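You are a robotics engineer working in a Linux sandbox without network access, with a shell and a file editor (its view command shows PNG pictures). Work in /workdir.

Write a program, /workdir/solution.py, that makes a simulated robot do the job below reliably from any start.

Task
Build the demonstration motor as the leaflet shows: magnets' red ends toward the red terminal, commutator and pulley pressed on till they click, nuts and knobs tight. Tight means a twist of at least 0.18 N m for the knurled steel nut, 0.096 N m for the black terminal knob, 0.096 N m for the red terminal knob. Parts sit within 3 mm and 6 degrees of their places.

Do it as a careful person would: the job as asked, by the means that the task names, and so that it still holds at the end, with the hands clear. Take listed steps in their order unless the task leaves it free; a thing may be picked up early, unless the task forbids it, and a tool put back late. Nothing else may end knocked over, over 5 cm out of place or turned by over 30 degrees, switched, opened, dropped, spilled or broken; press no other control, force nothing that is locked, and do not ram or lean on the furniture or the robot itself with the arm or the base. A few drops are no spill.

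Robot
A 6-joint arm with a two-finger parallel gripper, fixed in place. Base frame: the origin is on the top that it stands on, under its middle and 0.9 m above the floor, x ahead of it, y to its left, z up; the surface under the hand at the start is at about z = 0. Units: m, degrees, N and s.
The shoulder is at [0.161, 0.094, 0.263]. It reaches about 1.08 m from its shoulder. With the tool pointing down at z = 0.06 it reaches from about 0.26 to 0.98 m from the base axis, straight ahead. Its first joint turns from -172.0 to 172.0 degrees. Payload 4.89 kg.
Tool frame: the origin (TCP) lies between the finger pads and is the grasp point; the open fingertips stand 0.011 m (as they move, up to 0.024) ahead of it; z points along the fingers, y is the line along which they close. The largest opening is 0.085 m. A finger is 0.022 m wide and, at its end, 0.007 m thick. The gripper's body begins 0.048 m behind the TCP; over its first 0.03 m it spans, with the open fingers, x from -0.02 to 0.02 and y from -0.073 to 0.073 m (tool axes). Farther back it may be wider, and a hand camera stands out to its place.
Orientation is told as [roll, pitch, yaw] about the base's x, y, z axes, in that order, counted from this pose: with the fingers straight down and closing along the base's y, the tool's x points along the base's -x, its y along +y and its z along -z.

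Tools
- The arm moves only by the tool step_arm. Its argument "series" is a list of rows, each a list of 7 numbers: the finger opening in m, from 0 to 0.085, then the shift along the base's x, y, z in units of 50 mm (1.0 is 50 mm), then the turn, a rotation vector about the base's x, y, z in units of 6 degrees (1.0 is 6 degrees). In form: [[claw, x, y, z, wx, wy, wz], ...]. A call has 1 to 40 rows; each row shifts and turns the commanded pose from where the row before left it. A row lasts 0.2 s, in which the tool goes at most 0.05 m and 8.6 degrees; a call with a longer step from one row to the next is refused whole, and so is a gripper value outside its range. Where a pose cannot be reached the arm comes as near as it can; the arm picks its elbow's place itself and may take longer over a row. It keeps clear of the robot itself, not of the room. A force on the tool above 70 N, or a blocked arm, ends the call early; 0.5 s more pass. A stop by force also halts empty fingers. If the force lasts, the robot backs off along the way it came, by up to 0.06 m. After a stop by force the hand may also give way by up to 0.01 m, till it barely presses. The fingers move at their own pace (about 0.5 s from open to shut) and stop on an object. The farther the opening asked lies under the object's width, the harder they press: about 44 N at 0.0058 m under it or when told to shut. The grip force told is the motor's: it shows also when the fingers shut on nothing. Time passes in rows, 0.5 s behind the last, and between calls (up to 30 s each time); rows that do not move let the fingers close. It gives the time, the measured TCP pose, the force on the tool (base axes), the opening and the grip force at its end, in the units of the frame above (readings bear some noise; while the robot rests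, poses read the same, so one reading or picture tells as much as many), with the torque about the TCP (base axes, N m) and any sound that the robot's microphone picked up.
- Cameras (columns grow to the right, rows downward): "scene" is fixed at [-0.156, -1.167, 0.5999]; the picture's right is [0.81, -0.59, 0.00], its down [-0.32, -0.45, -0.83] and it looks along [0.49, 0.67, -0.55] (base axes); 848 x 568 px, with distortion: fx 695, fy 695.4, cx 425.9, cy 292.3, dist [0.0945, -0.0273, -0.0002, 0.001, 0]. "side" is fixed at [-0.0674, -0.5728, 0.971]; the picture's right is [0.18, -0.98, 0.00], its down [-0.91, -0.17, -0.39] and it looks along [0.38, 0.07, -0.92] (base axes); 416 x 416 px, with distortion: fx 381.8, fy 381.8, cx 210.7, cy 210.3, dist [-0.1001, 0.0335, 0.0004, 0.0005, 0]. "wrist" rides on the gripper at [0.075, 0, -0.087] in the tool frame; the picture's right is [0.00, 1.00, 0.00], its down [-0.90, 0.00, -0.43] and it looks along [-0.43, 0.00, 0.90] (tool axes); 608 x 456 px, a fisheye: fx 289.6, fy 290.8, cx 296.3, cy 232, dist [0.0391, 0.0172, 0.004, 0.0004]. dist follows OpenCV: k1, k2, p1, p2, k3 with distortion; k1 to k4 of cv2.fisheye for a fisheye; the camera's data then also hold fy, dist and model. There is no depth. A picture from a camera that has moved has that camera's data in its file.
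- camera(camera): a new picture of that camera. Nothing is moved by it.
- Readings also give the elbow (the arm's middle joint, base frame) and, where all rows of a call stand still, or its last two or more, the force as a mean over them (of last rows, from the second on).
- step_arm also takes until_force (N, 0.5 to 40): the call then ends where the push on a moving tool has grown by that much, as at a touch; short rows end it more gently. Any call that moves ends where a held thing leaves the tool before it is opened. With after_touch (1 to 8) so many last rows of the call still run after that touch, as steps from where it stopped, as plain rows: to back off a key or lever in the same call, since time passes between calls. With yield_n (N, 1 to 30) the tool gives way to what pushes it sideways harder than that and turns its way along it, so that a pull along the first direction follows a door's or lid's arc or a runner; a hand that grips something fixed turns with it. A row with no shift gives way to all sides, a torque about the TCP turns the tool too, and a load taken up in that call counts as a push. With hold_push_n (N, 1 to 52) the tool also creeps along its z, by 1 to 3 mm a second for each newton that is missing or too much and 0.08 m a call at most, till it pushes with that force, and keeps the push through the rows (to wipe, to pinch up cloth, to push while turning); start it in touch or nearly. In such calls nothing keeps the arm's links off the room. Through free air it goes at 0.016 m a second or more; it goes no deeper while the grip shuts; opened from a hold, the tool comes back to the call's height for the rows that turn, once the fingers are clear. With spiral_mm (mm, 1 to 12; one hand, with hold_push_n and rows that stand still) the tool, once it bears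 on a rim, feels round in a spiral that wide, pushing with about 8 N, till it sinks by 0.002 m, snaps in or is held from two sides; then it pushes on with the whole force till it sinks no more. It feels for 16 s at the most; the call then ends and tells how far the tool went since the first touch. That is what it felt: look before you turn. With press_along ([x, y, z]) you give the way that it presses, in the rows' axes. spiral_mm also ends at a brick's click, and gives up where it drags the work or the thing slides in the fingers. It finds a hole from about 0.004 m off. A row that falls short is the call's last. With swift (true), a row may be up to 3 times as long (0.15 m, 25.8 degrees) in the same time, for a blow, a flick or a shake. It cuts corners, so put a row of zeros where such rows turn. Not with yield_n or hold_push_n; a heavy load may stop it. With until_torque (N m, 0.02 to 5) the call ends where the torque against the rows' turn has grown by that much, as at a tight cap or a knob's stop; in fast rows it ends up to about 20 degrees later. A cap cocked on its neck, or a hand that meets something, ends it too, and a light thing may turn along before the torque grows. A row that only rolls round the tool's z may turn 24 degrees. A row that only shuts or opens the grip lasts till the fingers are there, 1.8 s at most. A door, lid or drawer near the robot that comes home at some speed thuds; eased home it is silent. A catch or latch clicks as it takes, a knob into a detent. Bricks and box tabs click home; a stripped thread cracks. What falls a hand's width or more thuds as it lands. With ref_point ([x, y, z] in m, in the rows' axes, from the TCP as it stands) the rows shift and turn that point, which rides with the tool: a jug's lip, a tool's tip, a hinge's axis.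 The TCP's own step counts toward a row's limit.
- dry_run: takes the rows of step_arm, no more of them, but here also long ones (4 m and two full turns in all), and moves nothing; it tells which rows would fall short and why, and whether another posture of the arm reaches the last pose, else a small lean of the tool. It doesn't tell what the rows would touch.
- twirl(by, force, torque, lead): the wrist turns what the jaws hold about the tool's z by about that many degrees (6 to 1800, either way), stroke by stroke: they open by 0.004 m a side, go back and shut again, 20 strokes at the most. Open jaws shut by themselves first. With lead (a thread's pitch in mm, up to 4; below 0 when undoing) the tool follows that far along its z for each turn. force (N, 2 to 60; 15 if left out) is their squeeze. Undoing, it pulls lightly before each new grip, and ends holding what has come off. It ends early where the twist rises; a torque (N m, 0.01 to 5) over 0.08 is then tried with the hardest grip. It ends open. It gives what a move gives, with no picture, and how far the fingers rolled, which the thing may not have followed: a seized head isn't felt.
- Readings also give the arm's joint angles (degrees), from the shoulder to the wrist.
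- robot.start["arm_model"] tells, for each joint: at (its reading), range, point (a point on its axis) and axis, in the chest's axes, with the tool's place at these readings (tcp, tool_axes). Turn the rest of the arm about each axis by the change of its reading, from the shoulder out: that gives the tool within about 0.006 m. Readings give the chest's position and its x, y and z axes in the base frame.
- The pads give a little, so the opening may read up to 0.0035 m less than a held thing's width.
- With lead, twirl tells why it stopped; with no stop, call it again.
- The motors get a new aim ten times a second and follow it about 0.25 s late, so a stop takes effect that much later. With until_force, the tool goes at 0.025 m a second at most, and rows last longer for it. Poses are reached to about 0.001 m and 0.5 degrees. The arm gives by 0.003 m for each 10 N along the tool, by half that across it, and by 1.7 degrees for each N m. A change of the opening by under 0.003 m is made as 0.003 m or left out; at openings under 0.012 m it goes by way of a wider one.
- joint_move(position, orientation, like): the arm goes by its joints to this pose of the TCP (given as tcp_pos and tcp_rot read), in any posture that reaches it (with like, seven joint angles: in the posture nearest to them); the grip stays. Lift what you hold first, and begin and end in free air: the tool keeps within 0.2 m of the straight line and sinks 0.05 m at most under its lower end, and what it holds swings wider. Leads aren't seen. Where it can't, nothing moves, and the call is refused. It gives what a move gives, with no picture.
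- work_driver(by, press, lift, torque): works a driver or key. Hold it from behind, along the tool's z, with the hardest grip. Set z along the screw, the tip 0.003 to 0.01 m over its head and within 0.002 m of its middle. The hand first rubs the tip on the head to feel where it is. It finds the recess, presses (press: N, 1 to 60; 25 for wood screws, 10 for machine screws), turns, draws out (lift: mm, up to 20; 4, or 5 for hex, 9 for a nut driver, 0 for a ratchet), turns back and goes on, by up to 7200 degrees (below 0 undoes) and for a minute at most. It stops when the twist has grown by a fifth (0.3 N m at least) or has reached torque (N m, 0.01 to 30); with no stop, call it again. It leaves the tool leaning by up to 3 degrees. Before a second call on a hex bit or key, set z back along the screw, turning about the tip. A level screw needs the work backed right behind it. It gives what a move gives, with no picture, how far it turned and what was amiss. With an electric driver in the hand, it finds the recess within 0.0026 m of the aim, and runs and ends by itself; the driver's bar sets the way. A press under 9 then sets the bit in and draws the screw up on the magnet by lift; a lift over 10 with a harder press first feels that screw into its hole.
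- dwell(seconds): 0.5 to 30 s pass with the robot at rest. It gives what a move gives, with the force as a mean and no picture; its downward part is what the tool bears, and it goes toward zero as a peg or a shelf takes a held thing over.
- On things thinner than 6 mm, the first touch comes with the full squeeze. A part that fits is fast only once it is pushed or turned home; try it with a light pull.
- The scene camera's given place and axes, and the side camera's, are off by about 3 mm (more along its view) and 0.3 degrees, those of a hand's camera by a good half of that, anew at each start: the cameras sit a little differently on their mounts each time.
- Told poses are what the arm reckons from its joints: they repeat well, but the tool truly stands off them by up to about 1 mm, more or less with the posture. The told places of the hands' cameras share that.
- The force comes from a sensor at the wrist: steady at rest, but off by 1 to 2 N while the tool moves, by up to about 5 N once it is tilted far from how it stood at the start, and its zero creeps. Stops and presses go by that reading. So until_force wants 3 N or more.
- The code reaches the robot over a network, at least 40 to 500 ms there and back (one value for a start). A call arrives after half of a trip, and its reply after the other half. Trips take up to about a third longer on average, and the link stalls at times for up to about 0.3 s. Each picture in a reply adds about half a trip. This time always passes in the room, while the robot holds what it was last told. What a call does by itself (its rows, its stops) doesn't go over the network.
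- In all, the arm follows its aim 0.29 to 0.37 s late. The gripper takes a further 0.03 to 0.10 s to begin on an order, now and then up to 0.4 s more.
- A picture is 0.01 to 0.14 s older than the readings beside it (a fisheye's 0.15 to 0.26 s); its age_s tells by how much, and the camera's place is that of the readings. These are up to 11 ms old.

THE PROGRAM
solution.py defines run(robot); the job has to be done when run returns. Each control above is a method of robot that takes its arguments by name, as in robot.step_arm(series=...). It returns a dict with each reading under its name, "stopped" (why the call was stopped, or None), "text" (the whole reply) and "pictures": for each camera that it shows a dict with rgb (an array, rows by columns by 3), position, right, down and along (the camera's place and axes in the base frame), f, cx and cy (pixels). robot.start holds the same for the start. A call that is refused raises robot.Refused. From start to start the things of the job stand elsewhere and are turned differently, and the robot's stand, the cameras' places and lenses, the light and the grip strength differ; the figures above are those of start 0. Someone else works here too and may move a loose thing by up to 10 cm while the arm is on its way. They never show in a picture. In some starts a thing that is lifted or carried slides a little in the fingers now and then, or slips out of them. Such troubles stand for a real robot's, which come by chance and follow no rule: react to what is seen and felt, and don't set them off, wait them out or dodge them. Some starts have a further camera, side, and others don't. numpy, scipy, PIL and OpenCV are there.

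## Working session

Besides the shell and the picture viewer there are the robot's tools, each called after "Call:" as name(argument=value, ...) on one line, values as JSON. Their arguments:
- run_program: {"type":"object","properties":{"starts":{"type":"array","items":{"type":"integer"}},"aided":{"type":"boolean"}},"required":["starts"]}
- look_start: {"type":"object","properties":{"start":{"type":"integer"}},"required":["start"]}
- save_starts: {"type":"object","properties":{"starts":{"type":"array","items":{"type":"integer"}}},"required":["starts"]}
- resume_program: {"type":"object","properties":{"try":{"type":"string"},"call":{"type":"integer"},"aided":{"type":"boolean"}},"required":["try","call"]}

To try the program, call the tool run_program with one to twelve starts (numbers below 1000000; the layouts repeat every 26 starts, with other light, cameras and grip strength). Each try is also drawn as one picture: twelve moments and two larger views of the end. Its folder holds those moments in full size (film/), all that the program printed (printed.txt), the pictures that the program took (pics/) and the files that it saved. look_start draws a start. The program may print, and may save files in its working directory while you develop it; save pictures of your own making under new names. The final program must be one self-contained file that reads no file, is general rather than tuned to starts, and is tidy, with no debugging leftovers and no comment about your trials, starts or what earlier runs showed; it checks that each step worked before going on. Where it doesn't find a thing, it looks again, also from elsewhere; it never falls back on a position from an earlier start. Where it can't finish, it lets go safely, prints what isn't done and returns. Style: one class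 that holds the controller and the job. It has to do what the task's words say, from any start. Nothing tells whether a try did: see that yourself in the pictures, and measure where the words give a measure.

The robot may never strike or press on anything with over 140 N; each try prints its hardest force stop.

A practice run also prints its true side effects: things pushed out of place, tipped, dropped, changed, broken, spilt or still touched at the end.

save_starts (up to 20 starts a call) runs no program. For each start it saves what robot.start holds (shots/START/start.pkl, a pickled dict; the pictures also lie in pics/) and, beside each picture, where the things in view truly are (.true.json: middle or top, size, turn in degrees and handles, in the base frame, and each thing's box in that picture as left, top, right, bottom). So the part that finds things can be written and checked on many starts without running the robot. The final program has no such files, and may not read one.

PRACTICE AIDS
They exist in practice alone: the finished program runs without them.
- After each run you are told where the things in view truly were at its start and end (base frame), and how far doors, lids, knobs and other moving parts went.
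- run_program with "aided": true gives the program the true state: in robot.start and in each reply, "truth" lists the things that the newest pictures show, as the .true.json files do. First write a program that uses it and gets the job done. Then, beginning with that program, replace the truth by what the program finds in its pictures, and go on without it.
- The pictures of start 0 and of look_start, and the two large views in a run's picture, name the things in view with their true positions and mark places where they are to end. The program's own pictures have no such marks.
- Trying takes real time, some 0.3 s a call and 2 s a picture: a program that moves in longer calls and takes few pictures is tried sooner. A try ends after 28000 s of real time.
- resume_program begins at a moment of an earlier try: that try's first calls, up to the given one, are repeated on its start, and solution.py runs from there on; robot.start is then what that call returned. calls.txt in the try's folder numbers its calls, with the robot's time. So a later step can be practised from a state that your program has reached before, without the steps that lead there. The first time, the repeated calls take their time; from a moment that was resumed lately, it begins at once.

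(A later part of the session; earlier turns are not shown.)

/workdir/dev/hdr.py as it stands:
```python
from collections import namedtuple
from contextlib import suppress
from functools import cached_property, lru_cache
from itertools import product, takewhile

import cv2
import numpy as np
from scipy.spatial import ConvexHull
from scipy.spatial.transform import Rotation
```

View /tmp/v.png

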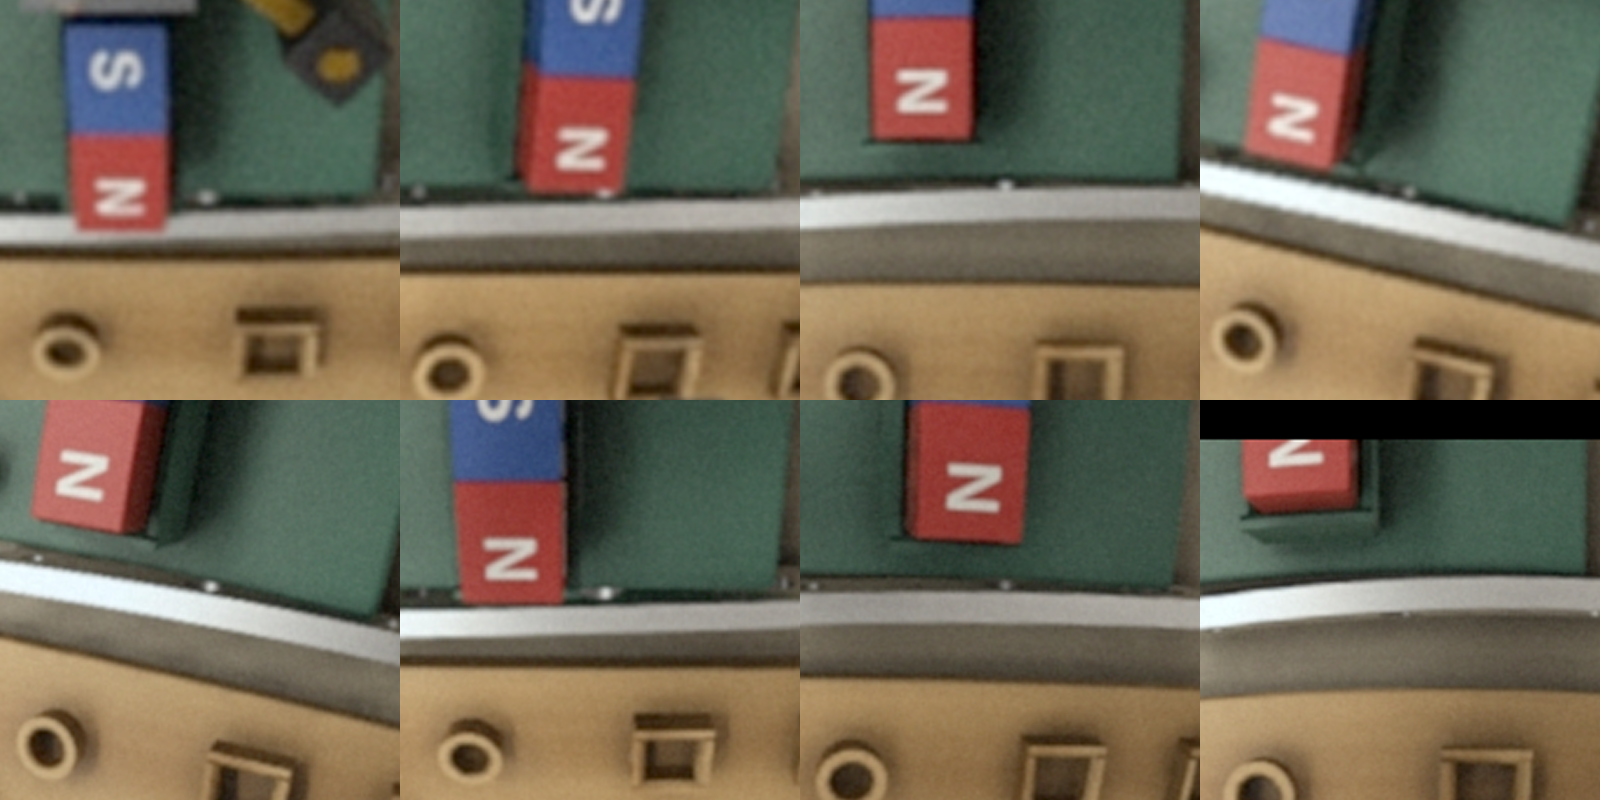

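```bash
cd /workdir/dev; wc -l *.py | tail -50; cat mk.sh; cat p5_job.py
```

```text
    19 slide.py
    12 spirals.py
    44 survey0.py
    27 t.py
    18 t1.py
    13 t10.py
    10 t11.py
    10 t12.py
     9 t13.py
    26 t14.py
    13 t15.py
    12 t16.py
    17 t17.py
    21 t18.py
    21 t19.py
    18 t2.py
    11 t20.py
     5 t3.py
     3 t4.py
    16 t5.py
    16 t6.py
    32 t7.py
     4 t8.py
    15 t9.py
    20 tall.py
    11 tb.py
     9 tb2.py
    12 tc.py
    25 tchain.py
    35 tdrop.py
    25 tf.py
    52 tl.py
    11 tnudge.py
    17 tp.py
     9 tp2.py
    11 tp3.py
    12 tp4.py
     7 tp5.py
     9 tp6.py
    19 tplan.py
     2 v.py
     6 vh.py
    10 vk.py
     6 x1.py
    19 x2.py
    25 x3.py
    36 x4.py
    19 x5.py
    14 yel.py
  4616 total
#!/bin/bash
cd /workdir/dev
if [ "$1" = final ]; then cat doc.py hdr.py p1_geom.py p2_models.py p3_vision.py p4_arm.py p4b_find.py p5_job.py > ../solution.py
else cat hdr.py p1_geom.py p2_models.py p3_vision.py p4_arm.py p4b_find.py p5_job.py p6_dev.py $1 > ../solution.py; fi
python3 -m py_compile ../solution.py && python3 -m pyflakes ../solution.py 2>/dev/null; wc -l ../solution.py


# ---------------------------------------------------------------- the leaflet's steps

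class Step:
    """One part going to its place, in the base's frame (mm).

    at: where its underside is when it is let go. rims: the heights at which it would be caught if it missed.
    on_shaft, pressed: it is threaded on the rotor's shaft, pushed till it clicks. swing: it goes in tipped back by this
    angle and is then stood up. tight: the height to which it is then screwed down, and the twist (N m) that it needs.
    """

    def __init__(self, name, kind, at, rims, yaw=0, on_shaft=False, pressed=False, swing=0, tight=None):
        self.name, self.kind, self.on_shaft, self.pressed, self.swing = name, kind, on_shaft, pressed, swing
        self.pose = flat(*np.multiply(at, MM), yaw)
        self.rim = (rims[0] - at[2]) * MM
        self.slack = min(2.5, (rims[-1] - at[2]) / 2) * MM
        self.thread, self.twist = ((at[2] - tight[0]) * MM, tight[1]) if tight else (0, 0)
        self.part, self.spun = None, 0


def leaflet_steps():
    return [Step("bearing cup", CUP, (0, 0, 20), [26.2]),
            Step("first pole shoe", SHOE, (29.7, 0, 20), [26.2]),
            Step("second pole shoe", SHOE, (-29.7, 0, 20), [26.2], yaw=180),
            Step("first magnet", MAGNET, (74.7, 0, 38), [42.2]),
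            Step("second magnet", MAGNET, (-74.7, 0, 38), [42.2]),
            Step("rotor", ROTOR, (0, 0, 24), [40]),
            Step("commutator", COMMUTATOR, (0, 0, 72), [142], on_shaft=True, pressed=True),
            Step("first brush holder", BRUSH, (*BRUSH_PLACES[0], 20), [30.2], yaw=BRUSH_ANGLE, swing=4),
            Step("second brush holder", BRUSH, (*BRUSH_PLACES[1], 20), [30.2], yaw=BRUSH_ANGLE + 180, swing=4),
            Step("first pillar", PILLAR, (0, 52, 20), [121.5]),
            Step("second pillar", PILLAR, (0, -52, 20), [121.5]),
            Step("bridge", BRIDGE, (0, 0, 98), [142, 121.5], on_shaft=True),
            Step("flanged bush", BUSH, (0, 0, 99), [142, 106], on_shaft=True),
            Step("first nut", NUT, (0, 52, 110.5), [121.5], tight=(106, 0.18)),
            Step("second nut", NUT, (0, -52, 110.5), [121.5], tight=(106, 0.18)),
            Step("pulley", PULLEY, (0, 0, 132), [142], on_shaft=True, pressed=True),
            Step("red knob", RED_KNOB, (96, -48, 34.2), [39.7], tight=(28, 0.096)),
            Step("black knob", BLACK_KNOB, (-96, -48, 34.2), [39.7], tight=(28, 0.096))]


Plan = namedtuple("Plan", "cost part width grasp hold gap goal")


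class Setback(Exception):
    """Something went otherwise than planned, and the step has to be taken up again."""


class NoWay(Setback):
    """The arm can't get to a pose."""


# ---------------------------------------------------------------- the controller and the job

class MotorBuilder:
    ATTEMPTS = 12
    GAZE = np.array([-0.2, 0.0, 0.98])
    BACK_OFF = frame((0, 0, -0.035))
    HOVER, CLEARANCE = 0.012, 0.02
    GIVE, ASTRIDE = 0.0003, 0.012
    TURNS, FIRMLY, NIP = 6, (1.7, 1.25), 2.3
    PICK_GAPS, DROP_GAPS = (12 * MM, 7 * MM, 4 * MM), (8 * MM, 4 * MM)
    UNSEEN = Shape([block(2400, 1400, 0, 120, ANY), block(2400, 500, 0, 280, ANY, at=(0, 430, 0))], step=200)
    SURVEY = np.array([(-0.25, -0.17, 0), (-0.05, -0.19, 0), (0.15, -0.19, 0), (0.33, -0.08, 0), (0.3, 0.2, 0),
                       (0.11, 0.14, 0), (-0.09, 0.14, 0), (-0.28, 0.24, 0), (-0.25, 0.03, 0)])
    SLIDES = np.array([frame((x * MM, 0, z * MM), (0, turn, 0)) for x in np.arange(-7, 7.1, 0.5)
                       for z in np.arange(-2, 10.1, 0.5) for turn in (-8, -4, 0, 4, 8)])
    SWIVELS = np.array([frame((x * MM, 0, z * MM), (0, turn, 0)) for x in range(-8, 9, 2) for z in range(-8, 9, 2)
                        for turn in range(-70, 71, 10)])

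    def __init__(self, robot):
        self.robot, self.reading, self.opening = robot, robot.start, FULLY_OPEN
        self.steps, self.bench = leaflet_steps(), Bench()
        self.mount, self.bias, self.table = np.zeros(6), np.zeros(3), TABLE_COLOUR
        self.held = self.hold = self.outline = self.width = None
        self.free_force, self.clicked = np.zeros(3), False
        self.lost, self.failed = [], []

    def say(self, text):
        print(f"{self.reading['time']:5.0f} s  {text}")

    # ------------------------------------------------------------ the job

    def build(self):
        todo = list(self.steps)
        try:
            self.persist(self.take_stock)
            while todo:
                self.persist(self.carry_out, todo[0])
                self.say(f"{todo.pop(0).name}: done")
            todo = self.out_of_place()
        except Setback as setback:
            self.say(f"giving up: {setback}")
        self.withdraw()
        self.say("not done: " + ", ".join(step.name for step in todo) if todo else "the motor is built")

    def persist(self, action, *arguments):
        for _ in range(self.ATTEMPTS):
            try:
                return action(*arguments)
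            except Setback as setback:
                self.say(setback)
        raise Setback("too many setbacks")

    def carry_out(self, step):
        if step.part is None:
            self.bring(step)
        if step.pressed:
            self.press_home(step)
        elif not step.spun and not self.stands(step.part):
            self.take_back(step, "isn't in its place")
        if step.twist:
            self.screw_down(step)

    def bring(self, step):
        if self.held:
            self.set_down()
        for fussy in (step.kind.shape.high[2] < 0.05, False, False, False, False):
            parts = self.candidates(step.kind)
            seated = [part for part in parts if self.sits(part, step) and not step.pressed]
            if seated:
                self.bench.loose.remove(seated[0])
                return self.record(step)
            plan = self.direct_plan(parts, step)
            staging = (not plan or fussy and plan.cost > 11) and self.staging_plan(parts)
            if not staging:
                break
            self.say(f"moving the {step.kind.name} to where it can be taken better")
            self.pick(staging)
            self.set_down()
        if staging or not plan:
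            for part in parts:
                self.bench.distrust(part)
                if not staging and part in self.bench.loose:
                    self.nudge(part)
            raise Setback(f"no way found to take the {step.kind.name} to its place")
        self.pick(plan)
        gap = self.insert(step, inverse(self.bench.base.pose) @ plan.goal)
        self.record(step)
        self.release(gap)

    def record(self, step):
        step.part, step.spun = Thing(step.kind, self.bench.base.pose @ step.pose), 0
        self.bench.built.append(step.part)

    def take_back(self, step, why):
        self.bench.built.remove(step.part)
        self.lost.append(step.part.middle)
        step.part = None
        raise Setback(f"the {step.name} {why}")

    def sits(self, part, step):
        place = Thing(step.kind, self.bench.base.pose @ step.pose)
        return norm(part.middle - place.middle) < 2.5 * MM and step.kind.angle_between(part.pose, place.pose) < 5

    def out_of_place(self):
        """Looks the motor over and returns the steps whose parts aren't seen where they belong."""
        views = self.look_round(self.bench.base.middle, 0.09, 0.24)
        self.locate_base(views)
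        return [step for step in self.steps if not self.bench.confirms(step.part, views)]

    def withdraw(self):
        for action in (self.set_down, self.stand_clear):
            try:
                action()
            except Setback as setback:
                self.say(setback)

    def stand_clear(self):
        self.travel(self.viewpoint(self.tool[:3, 3] * [1, 1, 0], 0.36), self.opening)

    # ------------------------------------------------------------ looking

    def look(self):
        """A picture of the hand's camera. The tool's readings are brought into line with the camera's place."""
        view = View(self.robot.camera(camera="wrist")["pictures"]["wrist"], self.reading["width"])
        view.mount(self.mount)
        view.balance(self.table)
        self.bias += (view.tool - self.tool)[:3, 3]
        return view

    def viewpoint(self, point, distance, roll=0):
        """A free pose from which the hand's camera looks down on a point, as nearly as asked."""
        leans = [np.eye(4)] + [flat(yaw=way) @ frame(turn=(lean, 0, 0)) for lean in (12, 24, 36, 48) for way in range(0, 360, 45)]
        tools = np.array([lean @ flat(yaw=yaw) @ HAND_DOWN for lean in leans for yaw in range(0, 360, 15)] * 6)
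        farther = np.repeat([0, -0.04, 0.03, 0.06, 0.1, 0.15], len(tools) // 6)
        tools[:, :3, 3] = point - dot(tools[:, :3, :3], (CAMERA[:3, 3] + (distance + farther[:, None]) * self.GAZE)[:, None])
        posture, terrain = Posture(tools), self.overview()
        cost = lean_of(tools) / 15 + np.abs(farther) / 0.03 + np.abs(posture.roll - roll) / 40 + self.mistrust(tools)
        order = np.argsort(cost)
        for tool in tools[order[((posture.leeway > 0.02) & terrain.clears(posture))[order]]]:
            if terrain.headroom(tool[None], self.probes(FULLY_OPEN), 0.02)[0] > self.CLEARANCE:
                return tool
        return None

    def look_at(self, points, distance, rolls=(0,)):
        """Pictures of those of the points that the camera can be brought over."""
        views = []
        for point, roll in product(points, rolls):
            tool = self.viewpoint(point, distance, roll)
            if tool is not None:
                with suppress(NoWay):
                    self.travel(tool, FULLY_OPEN)
                    views.append(self.look())
        return views

    def look_round(self, point, radius, distance):
        first = np.random.default_rng(round(self.reading["time"])).uniform(0, 90)
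        return self.look_at([point + apply(flat(yaw=first + yaw), (radius, 0, 0)) for yaw in range(0, 360, 90)], distance)

    def take_stock(self):
        """Finds the base, how the hand's camera sits, the furniture and the parts."""
        bench = self.bench = Bench()
        views = self.find_base()
        views += self.look_at([bench.base.middle], 0.25, rolls=(80, 0, -80))
        pose = fit_edges([Sighting(bench.base, view) for view in views], bench.base.pose, (4, 4, 0, 0, 0, 2),
                         (6, 4, 3, 2, 2, 1.5), mount=self.mount)
        bench.move_base(pose)
        bench.fixtures.pop()
        bench.find_fixtures(views)
        self.survey(views)

    def find_base(self):
        """Finds the base from high up and returns the pictures that show it. The rest of the bench counts as filled."""
        rough = [View(picture, self.reading["width"] if name == "wrist" else None)
                 for name, picture in self.robot.start["pictures"].items()]
        for view in rough:
            view.balance(table_colour([view], np.zeros(3), 1.0))
        for bearing in (0, -60, 60):
            for guess in Sweep(rough, np.eye(4), (-1.1, -1.1), (1.1, 1.1), 6 * MM, [0.02]).footprints(BASE, True, 2):
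                guess = guess @ flat(yaw=180 * (inverse(guess)[1, 3] > 0))
                self.bench.fixtures.append(Thing(self.UNSEEN, guess))
                views = self.look_at(apply(guess, [(x, 0, 0) for x in (-0.35, 0, 0.3)]), 0.43)
                unseen = self.bench.fixtures.pop()
                self.table = table_colour(views, guess[:3, 3], 0.4) if views else TABLE_COLOUR
                for view in views:
                    view.balance(self.table)
                self.bench.base = self.bench.find_base(views, guess)
                if self.bench.base:
                    self.bench.fixtures.append(unseen)
                    return views
            rough += self.look_at([apply(flat(yaw=bearing), (0.6, 0, 0))], 0.5)
        raise Setback("the base wasn't found")

    def survey(self, views=(), offset=(0, 0, 0)):
        views = [*views, *self.look_at(apply(self.bench.base.pose, self.SURVEY + offset), 0.27)]
        self.bench.review(views)
        self.bench.find_parts(views, self.bench.LOW, self.bench.HIGH, np.arange(0.008, 0.05, 0.009))

    def search(self, point, reach, distance):
        """Looks round a point, brings what is known there up to date and returns the parts newly found."""
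        level = min(point[2], self.overview(unseen=False).under(point, 0.02))
        views = self.look_round(np.r_[point[:2], level], distance / 3, distance)
        self.locate_base(views)
        self.bench.follow_trays(views)
        self.bench.review(views)
        known = len(self.bench.loose)
        centre = apply(inverse(self.bench.base.pose), point)[:2]
        top = Terrain(self.bench.built, point, reach, 4 * MM).heights.max()
        self.bench.find_parts(views, centre - reach, centre + reach, np.arange(0.008, max(top + 0.02, 0.05), 0.009))
        return self.bench.loose[known:]

    def candidates(self, kind):
        """The loose parts of a kind, once whatever was lost from sight has been looked for."""
        while self.lost:
            self.search(self.lost.pop(), 0.15, 0.23)
        for offset in ((0, 0, 0), (0.06, 0.05, 0), (-0.06, -0.05, 0)):
            for part in [part for part in self.bench.loose if part.kind is kind and part.doubtful]:
                if part in self.bench.loose:
                    self.inspect(part)
            parts = [part for part in self.bench.loose if part.kind is kind]
            if parts:
                return parts
            self.survey(offset=offset)
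        self.bench.phantoms.clear()
        raise Setback(f"no {kind.name} was found")

    def inspect(self, part):
        """Finds a part anew from close by."""
        self.bench.loose.remove(part)
        found = self.search(part.middle, 0.03, 0.16)
        for thing in found:
            thing.doubtful = False
        if not found:
            self.search(part.middle, 0.15, 0.23)
< truncated lines 343-599 >
...return bool(found)

    def insert(self, step, goal):
        """Takes the held part to its place. Returns how far the fingers can open there."""
        entry = turned(goal, step.pose[:3, 1] * step.swing, step.pose[:3, 3])
        hover = step.rim + self.HOVER * (2 if step.on_shaft else 1)
        self.travel(self.carrying(entry, hover), land=False)
        if self.lift_over(entry) > hover + 0.015:
            self.take_aim(step, goal)
            self.move(self.carrying(entry, self.lift_over(entry)))
        for _ in range(4):
            self.feel(self.carrying(entry, hover), force=8)
            gap = self.take_aim(step, goal)
            if self.thread(step, goal) if step.on_shaft else self.approach(step, entry):
                if self.lower(step, entry):
                    if step.swing:
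                        self.stand_up(goal)
                    return gap
            self.say(f"the {step.name} didn't go in")
            self.move(shifted(self.tool, UP * (hover - self.lift_over(entry))), pace=0.01)
        raise Setback(f"the {step.name} won't go in as it is held")

    def approach(self, step, goal):
        self.move(self.carrying(goal, step.rim + 6 * MM), pace=0.01)
        return True

    def thread(self, step, goal):
        """Slips the held part over the shaft's top, wherever that leans, and brings the shaft upright with it."""
        views = []
        for side in (1, -1):
            self.move(shifted(self.carrying(goal, step.rim + 2 * self.HOVER), side * 0.04 * unit(self.tool[:3, 1] * [1, 1, 0])))
            views.append(self.look())
        self.follow(views[-1])
        self.locate_base(views)
        aside = (self.locate_rotor(views) - self.bench.base.pose[:3, 3]) * [1, 1, 0]
        self.move(shifted(self.carrying(goal, step.rim + 0.01), aside), shifted(self.carrying(goal, step.rim + 0.005), aside), pace=0.01)
        self.feel(shifted(self.carrying(goal, step.rim - 6 * MM), aside), force=4)
        if self.lift_over(goal) > step.rim - 3 * MM:
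            if not any(part.kind is BRIDGE for part in self.bench.built):
                return False
            self.spiral()
        else:
            self.move(self.carrying(goal, self.lift_over(goal)), pace=0.003)
        return True

    def lower(self, step, goal):
        """Lets the held part down till it bears, feeling for the way in where it is caught. Returns whether it is in."""
        for spirals_left in (2, 1, 0):
            self.feel(shifted(self.tool, -UP * (self.lift_over(goal) + 8 * MM)))
            self.follow(self.look())
            if self.lift_over(goal) < step.slack + 2 * MM * step.pressed:
                return True
            if step.kind.angle_between(self.held.pose, self.bench.base.pose @ goal) > 8:
                break
            if spirals_left:
                self.spiral()
        return False

    def spiral(self):
        self.send(self.still(3), hold_push_n=10, spiral_mm=4, press_along=[0, 0, -1])
        self.ease_off()

    def stand_up(self, goal):
        """Rights a part that went in tipped."""
        self.ease_off()
        self.move(self.carrying(goal, 1.5 * MM), pace=0.002)
        self.feel(self.carrying(goal, -5 * MM))

    def press_home(self, step):
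        """Pushes a part down the shaft till it clicks, with a fingertip on each side of the shaft."""
        tools = upright_tools(apply(step.part.pose, UP * step.kind.shape.high[2]), self.ASTRIDE)
        for roll in (0, 60, -60):
            if self.clicked:
                break
            tool = tools[np.argmin(np.abs(Posture(tools).roll - roll) + 1000 * (Posture(tools).leeway < 0.002))]
            self.travel(shifted(tool, UP * 0.02), 0.05)
            self.set_fingers(self.ASTRIDE)
            self.free_force = self.force
            self.feel(shifted(tool, UP * 6 * MM), shifted(tool, -UP * 4 * MM))
            for push in (28, 38):
                if not self.clicked:
                    self.send(self.still(8), hold_push_n=push, press_along=[0, 0, -1])
            self.ease_off()
            self.move(shifted(self.tool, UP * 0.02))
            self.set_fingers(0.04)
        if not self.clicked:
            self.take_back(step, "didn't click")
        self.stands(step.part)

    def ease_off(self):
        push = (self.force - self.free_force)[2]
        if push > 2:
            self.move(shifted(self.tool, UP * self.GIVE * (push - 1)))

    def release(self, gap):
        self.ease_off()
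        self.held = None
        self.set_fingers(self.width + gap)
        self.move(self.tool @ self.BACK_OFF)

    def set_down(self):
        """Puts the held part, if any, on the clear bench, as nearly upright as the hold allows."""
        part = self.held
        if not part:
            return
        spins = np.array([flat(yaw=spin) for spin in range(0, 360, 10 if part.kind.round else 360)])
        for goals in self.resting_places(part):
            costs, gaps = self.rate(part, goals, spins @ self.hold, np.full(len(spins), self.width), self.PICK_GAPS, 70)
            which, spin = np.unravel_index(costs.argmin(), costs.shape)
            if costs[which, spin] < 14:
                goal, gap = goals[which] @ spins[spin], gaps[which, spin]
                self.travel(shifted(goal, UP * self.CLEARANCE) @ self.hold)
                break
        else:
            goal, gap = part.kind.grounded(part.pose), self.PICK_GAPS[0]
        self.free_force = self.force
        self.follow(self.look())
        self.feel(shifted(goal, UP * 0.01) @ self.hold, shifted(goal, -UP * 8 * MM) @ self.hold, force=4)
        part.doubtful = True
        self.bench.loose.append(part)
        self.release(gap)

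    def free_stroke(self, step):
        """Where the hand can grip a part on its thread, and how far it can turn from there without meeting anything."""
        width, point, _ = step.kind.pinches[0]
        tips = apply(self.bench.base.pose @ step.pose, point - UP * 4 * MM)
        tools, terrain = upright_tools(tips, width), Terrain(self.bench.things(but=step.part), tips)
        room = terrain.room(shifted(tools, -UP * step.thread), (width, width + 0.011)) * (Posture(tools).leeway > 0.002)
        for needed, least in ((3, 90), (2, 45), (1, 20)):
            runs = np.split(np.arange(len(tools)), np.flatnonzero(room < needed))
            run = max(runs, key=len)[1:]
            if 5 * (len(run) - 1) >= least:
                return tools[run[0]], 5 * (len(run) - 1)
        raise Setback(f"the hand has no room to turn the {step.name}")

    def screw_down(self, step):
        """Runs a nut or knob down with quick strokes, then lets the wrist feel its way to well over the twist that is
        needed. Less is asked where the pads keep slipping. A last nip takes up what the first stop left."""
        width, pitch = step.kind.pinches[0][0], step.thread / self.TURNS
        top, stroke = self.free_stroke(step)

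        def start():
            return shifted(top, -UP * pitch * min(step.spun / 360, self.TURNS))

        def twirl(angle, share):
            self.move(start())
            self.reading = self.robot.twirl(by=angle, force=15, torque=float(share * step.twist), lead=pitch / MM)
            step.spun, stopped = step.spun + angle, self.reading["stopped"] or ""
            self.roll_back(top, width)
            return stopped

        self.travel(start() @ self.BACK_OFF, width + 0.01)
        self.feel(start(), force=6)
        self.move(start())
        while (free := min(stroke, 360 * (self.TURNS - 0.6) - step.spun)) > 20:
            self.opening = width - 3 * MM
            stiff = self.send(self.still(1) + self.roll_rows(-free, pitch), until_torque=0.8 * step.twist)
            step.spun = 360 * (self.TURNS - 0.6) if stiff else step.spun + free
            self.roll_back(top, width)
        for _ in range(1 + 720 // min(stroke, 160)):
            why = twirl(min(stroke, 160), np.interp(step.spun / 360 - self.TURNS, (0.7, 2), self.FIRMLY))
            if "torque asked for" in why:
                twirl(min(stroke, 60), self.NIP)
            if "torque asked for" in why or "nothing" in why:
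                break
        self.move(self.tool @ self.BACK_OFF)
        self.check_seat(step)
        if "torque asked for" not in why:
            raise Setback(f"the {step.name} isn't tight yet")

    def roll_back(self, start, width):
        self.opening = width + 0.01
        self.send(self.still(1) + self.roll_rows(Posture(self.tool).roll - Posture(start).roll))

    def roll_rows(self, angle, pitch=0):
        """Rows that roll the tool about its own axis, against the clock as seen from behind it, along a thread."""
        count, back = int(abs(angle) / 23.5) + 1, -self.tool[:3, 2]
        return [[self.opening, *(back * pitch * angle / 360 / count / 0.05).tolist(), *(back * angle / count / 6).tolist()]] * count

    def check_seat(self, step):
        view = self.look()
        self.locate_base([view])
        seat = shifted(self.bench.base.pose @ step.pose, -UP * step.thread)
        sightings = [Sighting(step.part, view, self.bench.things(but=step.part))]
        fits = [fit_edges(sightings, shifted(seat, UP * lift), (0.3, 0.3, 1, 0, 0, 0), (3, 2, 1.5)) for lift in (0, 3 * MM, 6 * MM)]
        step.part.pose = max(fits, key=lambda pose: support(sightings, pose))
        if not self.stands(step.part):
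            self.take_back(step, "isn't on its thread")
        if (step.part.pose - seat)[2, 3] > 2.5 * MM:
            raise Setback(f"the {step.name} isn't down on its seat")

    # ------------------------------------------------------------ moving

    @property
    def tool(self):
        pose = frame(self.reading["tcp_pos"] + self.bias)
        pose[:3, :3] = Rotation.from_euler("xyz", self.reading["tcp_rot"], degrees=True).as_matrix()
        return pose @ HAND_DOWN

    @property
    def force(self):
        return np.array(self.reading.get("mean force", self.reading["force"]))

    def rows(self, poses, pace, start=None):
        """Rows that lead the tool through these poses; a pose given twice makes it pause."""
        rows, last = [], self.tool if start is None else start
        for pose in poses:
            shift, turn = (pose - last)[:3, 3], turn_between(last, pose)
            count = int(max(norm(shift) / pace, norm(turn) / 8.5)) + 1
            rows += [[self.opening, *(shift / count / 0.05).tolist(), *(turn / count / 6).tolist()]] * count
            last = pose
        return rows

    def still(self, count):
        return [[self.opening, 0, 0, 0, 0, 0, 0]] * count

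    def send(self, rows, **options):
        """Runs rows and returns whether something stopped them."""
        for first in range(0, len(rows), 40):
            self.reading = self.robot.step_arm(series=rows[first:first + 40], **options)
            self.clicked |= any(sound in str(self.reading.get("heard")) for sound in ("snap", "click"))
            if self.held:
                self.held.pose = self.tool @ inverse(self.hold)
                if "left the tool" in (self.reading["stopped"] or "") or self.reading["width"] < 2.5 * MM:
                    part, self.held = self.held, None
                    self.lost.append(part.middle)
                    raise Setback(f"the {part.kind.name} slipped out of the fingers")
            if self.reading["stopped"]:
                return True
        return False

    def move(self, *poses, pace=0.02):
        if self.send(self.rows(poses, pace) + self.still(1)):
            raise Setback("the hand was stopped on its way")

    def feel(self, *poses, force=5):
        """Moves gently till something is touched, and returns whether it was."""
        return self.send(self.rows(poses, 0.005), until_force=force)

    def set_fingers(self, opening):
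        self.opening = float(np.clip(opening, 0, FULLY_OPEN))
        self.send(self.still(2))

    def overview(self, but=None, unseen=True):
        """The whole bench as a coarse terrain; with unseen, nowhere lower than a part that hasn't been found."""
        terrain = Terrain(self.bench.things(but), Posture.SHOULDER, 1.2, 4 * MM)
        missing = [kind for kind in PARTS if self.bench.missing(kind) > bool(self.held and self.held.kind is kind)]
        if unseen and but is None:
            terrain.heights = terrain.heights.clip(max((kind.shape.high[2] + 0.01 for kind in missing), default=0))
        return terrain

    def probes(self, opening):
        """Points on the hand and on what it holds, in the tool frame."""
        if self.held:
            return np.vstack([*hand_probes(round(self.width / MM)), apply(inverse(self.hold), self.held.shape.probes)])
        return np.vstack([*hand_probes(round(self.reading["width"] / MM)), *hand_probes(round(opening / MM))])

    def route(self, goal, opening):
        """Poses that lead to a place over the goal, above everything on the bench and within the arm's reach."""
        start, terrain, probes = self.tool, self.overview(), self.probes(opening)
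        spared = min(0, Posture(start).leeway - 0.004)
        for (pace, margin), detour in product(((0.04, 0.02), (0.015, 0.005)), detours(start, goal, 150)):
            poses = arc(start, goal, detour, pace)
            lack = (self.CLEARANCE - terrain.headroom(poses, probes, margin)).clip(0)
            along = np.r_[0, np.cumsum(norm(np.diff(poses[:, :3, 3], axis=0)))]
            poses[:, 2, 3] += (lack - np.abs(along[:, None] - along)).max(1)
            posture = Posture(poses)
            if posture.leeway.min() < spared or np.abs(np.diff(posture.roll)).max() > 90 or not terrain.clears(posture).all():
                continue
            if posture.leeway.min() > 0.015 or self.reaches([*poses[::1 + len(poses) // 36], poses[-1], goal]):
                return poses
        self.failed.append(goal)
        raise NoWay("the arm has no way there")

    def reaches(self, poses):
        rows = [[self.opening, *((b - a)[:3, 3] / 0.05).tolist(), *(turn_between(a, b) / 6).tolist()]
                for a, b in zip([self.tool, *poses], poses)]
        return not self.robot.dry_run(series=rows).get("would fall short")

    def travel(self, goal, opening=0, land=True):
        """Rises, swings over the bench and comes down on the goal. An empty hand takes the opening on its way."""
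        poses = self.route(goal, opening)
        goal = goal if land else poses[-1]
        rows = self.rows([poses[0], poses[0]], 0.02)
        self.opening = 0.0 if self.held else float(opening)
        rows += self.rows([*poses[1:], poses[-1]], 0.049, poses[0]) + self.rows([goal, goal], 0.02, poses[-1])
        if self.send(rows):
            self.failed.append(goal)
            self.lost.append(self.tool[:3, 3])
            raise Setback("the hand was stopped on its way")
        if norm((self.tool - goal)[:3, 3]) > 5 * MM:
            self.failed.append(goal)
            raise NoWay("the arm fell short")


def run(robot):
    MotorBuilder(robot).build()
```

```bash
cd /workdir/dev; sed -n 238,505p p5_job.py
```

```text
                    view.balance(self.table)
                self.bench.base = self.bench.find_base(views, guess)
                if self.bench.base:
                    self.bench.fixtures.append(unseen)
                    return views
            rough += self.look_at([apply(flat(yaw=bearing), (0.6, 0, 0))], 0.5)
        raise Setback("the base wasn't found")

    def survey(self, views=(), offset=(0, 0, 0)):
        views = [*views, *self.look_at(apply(self.bench.base.pose, self.SURVEY + offset), 0.27)]
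        self.bench.review(views)
        self.bench.find_parts(views, self.bench.LOW, self.bench.HIGH, np.arange(0.008, 0.05, 0.009))

    def search(self, point, reach, distance):
        """Looks round a point, brings what is known there up to date and returns the parts newly found."""
        level = min(point[2], self.overview(unseen=False).under(point, 0.02))
        views = self.look_round(np.r_[point[:2], level], distance / 3, distance)
        self.locate_base(views)
        self.bench.follow_trays(views)
        self.bench.review(views)
        known = len(self.bench.loose)
        centre = apply(inverse(self.bench.base.pose), point)[:2]
        top = Terrain(self.bench.built, point, reach, 4 * MM).heights.max()
        self.bench.find_parts(views, centre - reach, centre + reach, np.arange(0.008, max(top + 0.02, 0.05), 0.009))
        return self.bench.loose[known:]

    def candidates(self, kind):
        """The loose parts of a kind, once whatever was lost from sight has been looked for."""
        while self.lost:
            self.search(self.lost.pop(), 0.15, 0.23)
        for offset in ((0, 0, 0), (0.06, 0.05, 0), (-0.06, -0.05, 0)):
            for part in [part for part in self.bench.loose if part.kind is kind and part.doubtful]:
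                if part in self.bench.loose:
                    self.inspect(part)
            parts = [part for part in self.bench.loose if part.kind is kind]
            if parts:
                return parts
            self.survey(offset=offset)
        self.bench.phantoms.clear()
        raise Setback(f"no {kind.name} was found")

    def inspect(self, part):
        """Finds a part anew from close by."""
        self.bench.loose.remove(part)
        found = self.search(part.middle, 0.03, 0.16)
        for thing in found:
            thing.doubtful = False
        if not found:
            self.search(part.middle, 0.15, 0.23)

    def locate_base(self, views):
        """Follows the base, and the rotor on it. Returns whether the base was seen."""
        base = self.bench.base
        others = self.bench.things(but=base) + [self.held] * bool(self.held)
        sightings = [Sighting(base, view, others) for view in views if norm((view.eye - base.middle)[:2]) < 0.2]
        pose = fit_edges(sightings, shifted(base.pose, -UP * base.pose[2, 3]), (2, 2, 0.5, 0, 0, 1), (5, 3, 2, 1.5))
        if likeness(sightings, pose)[0] < 0.3:
            return False
        self.bench.move_base(pose)
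        return True

    def locate_rotor(self, views):
        """Till the bush holds it, the rotor leans as it likes. Returns where its top is."""
        parts = {part.kind: part for part in self.bench.built}
        rotor, upright = parts[ROTOR], self.bench.base.pose @ next(step.pose for step in self.steps if step.kind is ROTOR)
        others = self.bench.things(but=rotor) + [self.held] * bool(self.held)
        sightings = [Sighting(rotor, view, others) for view in views]
        most = 1 if BUSH in parts else 3 if BRIDGE in parts else 7
        poses = np.array([upright @ frame(turn=(x, y, 0)) for x, y in product(np.arange(-most, most + 0.1, 1 / 3), repeat=2)])
        starts = poses[np.argsort(-sum(sighting.scan(upright, poses) for sighting in sightings))[:4]]
        fits = [fit_edges(sightings, start, (0.5, 0.5, 0.3, 1, 1, 0), (3, 2, 1.5), hinge=np.zeros(3)) for start in starts]
        rotor.pose = max(fits, key=lambda pose: support(sightings, pose))
        if COMMUTATOR in parts:
            parts[COMMUTATOR].pose = rotor.pose @ flat(z=(parts[COMMUTATOR].pose - rotor.pose)[2, 3])
        return apply(rotor.pose, UP * ROTOR.shape.high[2])

    def stands(self, part):
        """Whether a part that has just been let go is seen to be in its place."""
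        views = [self.look()]
        for roll in (-60, 60, None):
            self.locate_base(views)
            if part.kind in (ROTOR, COMMUTATOR):
                self.locate_rotor(views)
            if self.bench.confirms(part, views):
                return True
            views += self.look_at([part.middle], 0.17, [roll]) if roll else []
        return False

    def follow(self, view):
        """Finds how the held part has slid in the fingers."""
        part, tool = self.held, view.tool
        part.pose = tool @ inverse(self.hold)
        sighting = Sighting(Thing(self.outline, part.pose), view, self.bench.things(), held=True)
        slid = tool @ self.SLIDES @ inverse(tool) @ part.pose
        starts = [part.pose, *slid[np.argsort(-sighting.scan(part.pose, slid))[:6]]]
        fits = [fit_edges([sighting], start, (2, 0.5, 2, 0.5, 2, 0.5), (2.5, 2, 1.5, 1), tool[:3, :3]) for start in starts]
        pose = fits[np.argmax([sighting.snugness(fit) + 0.08 * (fit is fits[0]) for fit in fits])]
        if norm(apply(pose, part.shape.points) - apply(part.pose, part.shape.points)).max() > 1.4 * MM:
            part.pose, self.hold = pose, inverse(pose) @ tool
        if sighting.snugness(pose) < 0.35:
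            self.find_swivel(view)

    def find_swivel(self, view):
        """Looks for the held part in all the ways that it can have turned between the pads."""
        part, tool = self.held, view.tool
        sighting = Sighting(part, view, self.bench.things(), held=True)
        tips = frame(UP * tip_reach(self.width))
        poses = tool @ tips @ self.SWIVELS @ inverse(tool @ tips) @ part.pose
        starts = [part.pose, *poses[np.argsort(-rough_scores(part.shape, poses, [view]))[:8]]]
        fits = [fit_edges([sighting], start, (2, 0.5, 2, 1, 5, 1), (6, 4, 3, 2, 1.5), tool[:3, :3]) for start in starts]
        best = np.argmax([merit([sighting], fit) + 0.25 * (fit is fits[0]) for fit in fits])
        if best:
            part.pose = fits[best]
            self.hold, self.outline = inverse(part.pose) @ tool, Outline(sighting, part.pose)

    # ------------------------------------------------------------ planning

    def mistrust(self, tools):
        """A fine for poses like those that have led to nothing."""
        return sum((4.0 * (norm(tools[:, :3, 3] - tool[:3, 3]) < 0.07) * (dot(tools[:, :3, :3], tool[:3, :3]).sum(1) > 2.9)
                    for tool in self.failed), np.zeros(len(tools)))

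    def rate(self, part, poses, holds, widths, gaps, most_lean):
        """For a part at each pose and each hold on it: what it costs to have the hand there, and how far it can open."""
        terrain, overview = Terrain(self.bench.things(but=part), poses[0][:3, 3]), self.overview(but=part)
        costs, openings = np.full((len(poses), len(holds)), np.inf), np.zeros((len(poses), len(holds)))
        for pose, cost, opening in zip(poses, costs, openings):
            tools, itself = pose @ holds, Terrain([Thing(part.kind, pose)], pose[:3, 3], 0.14)
            backed, posture = tools @ self.BACK_OFF, Posture(tools)
            leeway = np.minimum(posture.leeway, Posture(shifted(backed, UP * 0.03)).leeway)
            able = (lean_of(tools) < most_lean) & (leeway > 0.002) & overview.clears(posture)
            for width, (rank, gap) in product(np.unique(widths), enumerate(gaps)):
                some = np.flatnonzero(able & (widths == width) & (cost > 1.5 * rank ** 2))
                room = terrain.room(tools[some], (width, width + gap))
                some, room = some[room > 0], room[room > 0]
                room = np.minimum(room, terrain.room(backed[some], [width + gap])) * itself.room(backed[some], [width + gap], 1)
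                fine = np.array([np.inf, 4, 1.5, 0])[room] + 1.5 * rank ** 2
                better = fine < cost[some]
                cost[some[better]], opening[some[better]] = fine[better], gap
            cost += 0.08 * lean_of(tools) + 80 * (0.03 - leeway).clip(0) + 0.004 * np.abs(posture.roll) + self.mistrust(tools)
        return costs, openings

    def plan(self, part, choices, pick_lean, drop_lean, most):
        """The best way to take a part so that it can be let go at a goal of the first list that allows it, or None."""
        grasps = grasps_of(part.kind)
        (picks,), (gaps,) = self.rate(part, [part.pose], grasps.tool, grasps.width, self.PICK_GAPS, pick_lean)
        picks += grasps.cost
        order = np.argsort(picks)
        families, firsts = np.unique(grasps.family[order], return_index=True)
        taken = order[firsts][np.searchsorted(families, grasps.family)]
        some = np.flatnonzero(np.isfinite(picks[taken]) & (grasps.skew == 0))
        for goals in choices if len(some) else ():
            drops = self.rate(part, goals, grasps.tool[some], grasps.width[some], self.DROP_GAPS, drop_lean)[0]
            totals = drops + picks[taken[some]]
            goal, drop = np.unravel_index(totals.argmin(), totals.shape)
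            pick = taken[some[drop]]
            hold = grasps.tool[grasps.family[pick] if grasps.skew[pick] else pick]
            if totals[goal, drop] < most:
                return Plan(totals[goal, drop], part, grasps.width[pick], grasps.tool[pick], hold, gaps[pick],
                            goals[goal] @ grasps.tool[some[drop]] @ inverse(hold))
        return None

    def direct_plan(self, parts, step):
        """The best way to take one of these parts straight to its place, or None."""
        goals = [self.bench.base.pose @ step.pose @ flip for flip in step.kind.flips]
        drop_lean = 10 if step.pressed else 60 if step.kind is ROTOR else 25
        parts = [part for part in parts if part.kind.tilt(part.pose) < 5 or part.kind is ROTOR]
        for pick_lean, most in ((16, 7), (70, 18)):
            plans = [plan for part in parts if (plan := self.plan(part, [goals], pick_lean, drop_lean, most))]
            if plans:
                return min(plans, key=lambda plan: plan.cost)
        return None

    def clear_spot(self, part):
        """A place on the bench with room round it, easy to reach."""
        spots = apply(self.bench.base.pose, np.mgrid[-0.26:0.36:0.02, -0.27:-0.1:0.02, 0:1].reshape(3, -1).T) * [1, 1, 0]
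        terrain = self.overview(but=part, unseen=False)
        room = sum(terrain.under(spots, margin) == 0 for margin in (0.03, 0.05, 0.07, 0.09, 0.12))
        leeway = Posture(np.array([frame(spot, (0, 0, polar(frame(spot))[0])) @ HAND_DOWN for spot in spots])).leeway
        return spots[np.argmax(room + 30 * leeway.clip(max=0.12) - norm(spots - part.middle))]

    def resting_places(self, part):
        """Lists of poses on the clear bench: in each rest or tipped so as to sink into it, the most upright first.
        A part that lies is best stood up later if its top points at the robot."""
        kind, spot = part.kind, self.clear_spot(part)
        for rest, angle in product(sorted(kind.rests, key=kind.tilt), (0, 14, 28, 55)):
            poses = [flat(*spot, yaw) @ pose @ flip for pose in (kind.leanings(rest, angle) if angle else [rest])
                     for flip in kind.flips for yaw in range(0, 360, 360 if kind.round and abs(pose[2, 2]) > 0.99 else 30)]
            yield from filter(None, ([pose for pose in poses if pose[:3, 2] @ unit(spot) < -0.7], poses))

    def staging_plan(self, parts):
        """A way to bring one of these parts to the clear bench, as nearly upright as may be, or None."""
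        for most, part in product((16, 40), sorted(parts, key=lambda part: part.kind.tilt(part.pose))):
            plan = self.plan(part, self.resting_places(part), 70, 70, most)
            if plan:
                return plan
        return None

    def ways_out(self, part):
        """Level shifts of a part that nothing stops, those that end in the most open places first."""
        others = [thing for thing in self.bench.things(but=part) if norm(thing.middle - part.middle) < thing.shape.radius + 0.12]
        terrain, points = Terrain(others, part.middle), apply(part.pose, part.shape.probes) + UP * 2 * MM

        def stops(shift):
            return any(thing.depth_of(points + shift).max() > max(thing.depth_of(points).max(), 0) + MM for thing in others)

        def crowding(shift):
            end = part.middle + shift
            leeway = Posture(frame(end, (0, 0, polar(frame(end))[0])) @ HAND_DOWN).leeway
            walls = sum((terrain.under(end, margin) - end[2]).clip(0, 0.05) for margin in (0.012, 0.018, 0.025, 0.035, 0.05))
            return walls + 2 * max(0.05 - leeway, 0) + 0.3 * norm(shift)

        ways = [list(takewhile(lambda shift: not stops(shift), np.outer(np.arange(0.004, 0.05, 0.004), flat(yaw=way)[:3, 0])))
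                for way in range(0, 360, 15)]
        return sorted((min(way[1:], key=crowding) for way in ways if len(way) > 1), key=crowding)

    def nudge_plan(self, part):
        """The opening, and the first and last pose, of a hand that pushes a part into the open; or None."""
        others, itself = Terrain(self.bench.things(but=part), part.middle), Terrain([part], part.middle, 0.14)
        overview, dice = self.overview(but=part), np.random.default_rng(round(self.reading["time"]))
        for shift, (opening, side) in product(self.ways_out(part), ((0, 0), (0.07, 1), (0.07, -1))):
            way = unit(shift)
            tools, stroke = pushes(part, way, opening, side, dice), shift + way * 6 * MM
            for share in (0, 0.33, 0.67, 1):
                posture = Posture(shifted(tools, share * stroke))
                tools = tools[(posture.leeway > 0.004) & overview.clears(posture)]
                for terrain, offset in product([others] if share else [others, itself], (np.eye(4), self.BACK_OFF)):
                    tools = tools[terrain.room(shifted(tools, share * stroke) @ offset, [opening], 1) > 0]
            tools = tools[itself.headroom(shifted(tools, way * 0.012), hand_probes(round(opening / MM))[0], 0) < -2 * MM]
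            if len(tools):
                tool = tools[self.mistrust(tools).argmin()]
                return opening, tool, shifted(tool, stroke)
        return None

    # ------------------------------------------------------------ handling

    def nudge(self, part):
        """Pushes a part that the fingers can't get round into the open with a fingertip, if there is a way."""
        plan = self.nudge_plan(part)
        if plan:
            opening, first, last = plan
            self.say(f"pushing the {part.kind.name} into the open")
            self.travel(shifted(first @ self.BACK_OFF, UP * 0.03), opening)
            self.failed.append(first)
            if not self.feel(first @ self.BACK_OFF, first):
                self.feel(last)
                part.pose = shifted(part.pose, (self.tool - first)[:3, 3] * [0.7, 0.7, 0])
            self.feel(self.tool @ self.BACK_OFF, force=15)

    def pick(self, plan):
        part = plan.part
        self.travel(shifted(part.pose @ plan.grasp @ self.BACK_OFF, UP * 0.03), plan.width + plan.gap)
        self.lost += [thing.middle for thing in self.bench.review([self.look()])]
        if self.lost:
            raise Setback("something isn't where it was")
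        tool = part.pose @ plan.grasp
        if self.feel(tool @ self.BACK_OFF, tool, force=6) and norm((self.tool - tool)[:3, 3]) > 2 * MM:
            self.abandon(part, tool, "the hand met something")
        self.set_fingers(0)
        if abs(self.reading["width"] - plan.width) > 2.5 * MM:
            self.set_fingers(plan.width + plan.gap)
            self.abandon(part, tool, "the fingers didn't close on it as they should")
        self.bench.loose.remove(part)
        self.held, self.hold, self.width, self.clicked = part, plan.hold, plan.width, False
        resting = part.kind.tilt(part.pose) < 5 and np.array_equal(plan.hold, plan.grasp)
        if not resting:
            self.move(shifted(self.tool, UP * 0.012), pace=0.005)
        view = self.look()
```

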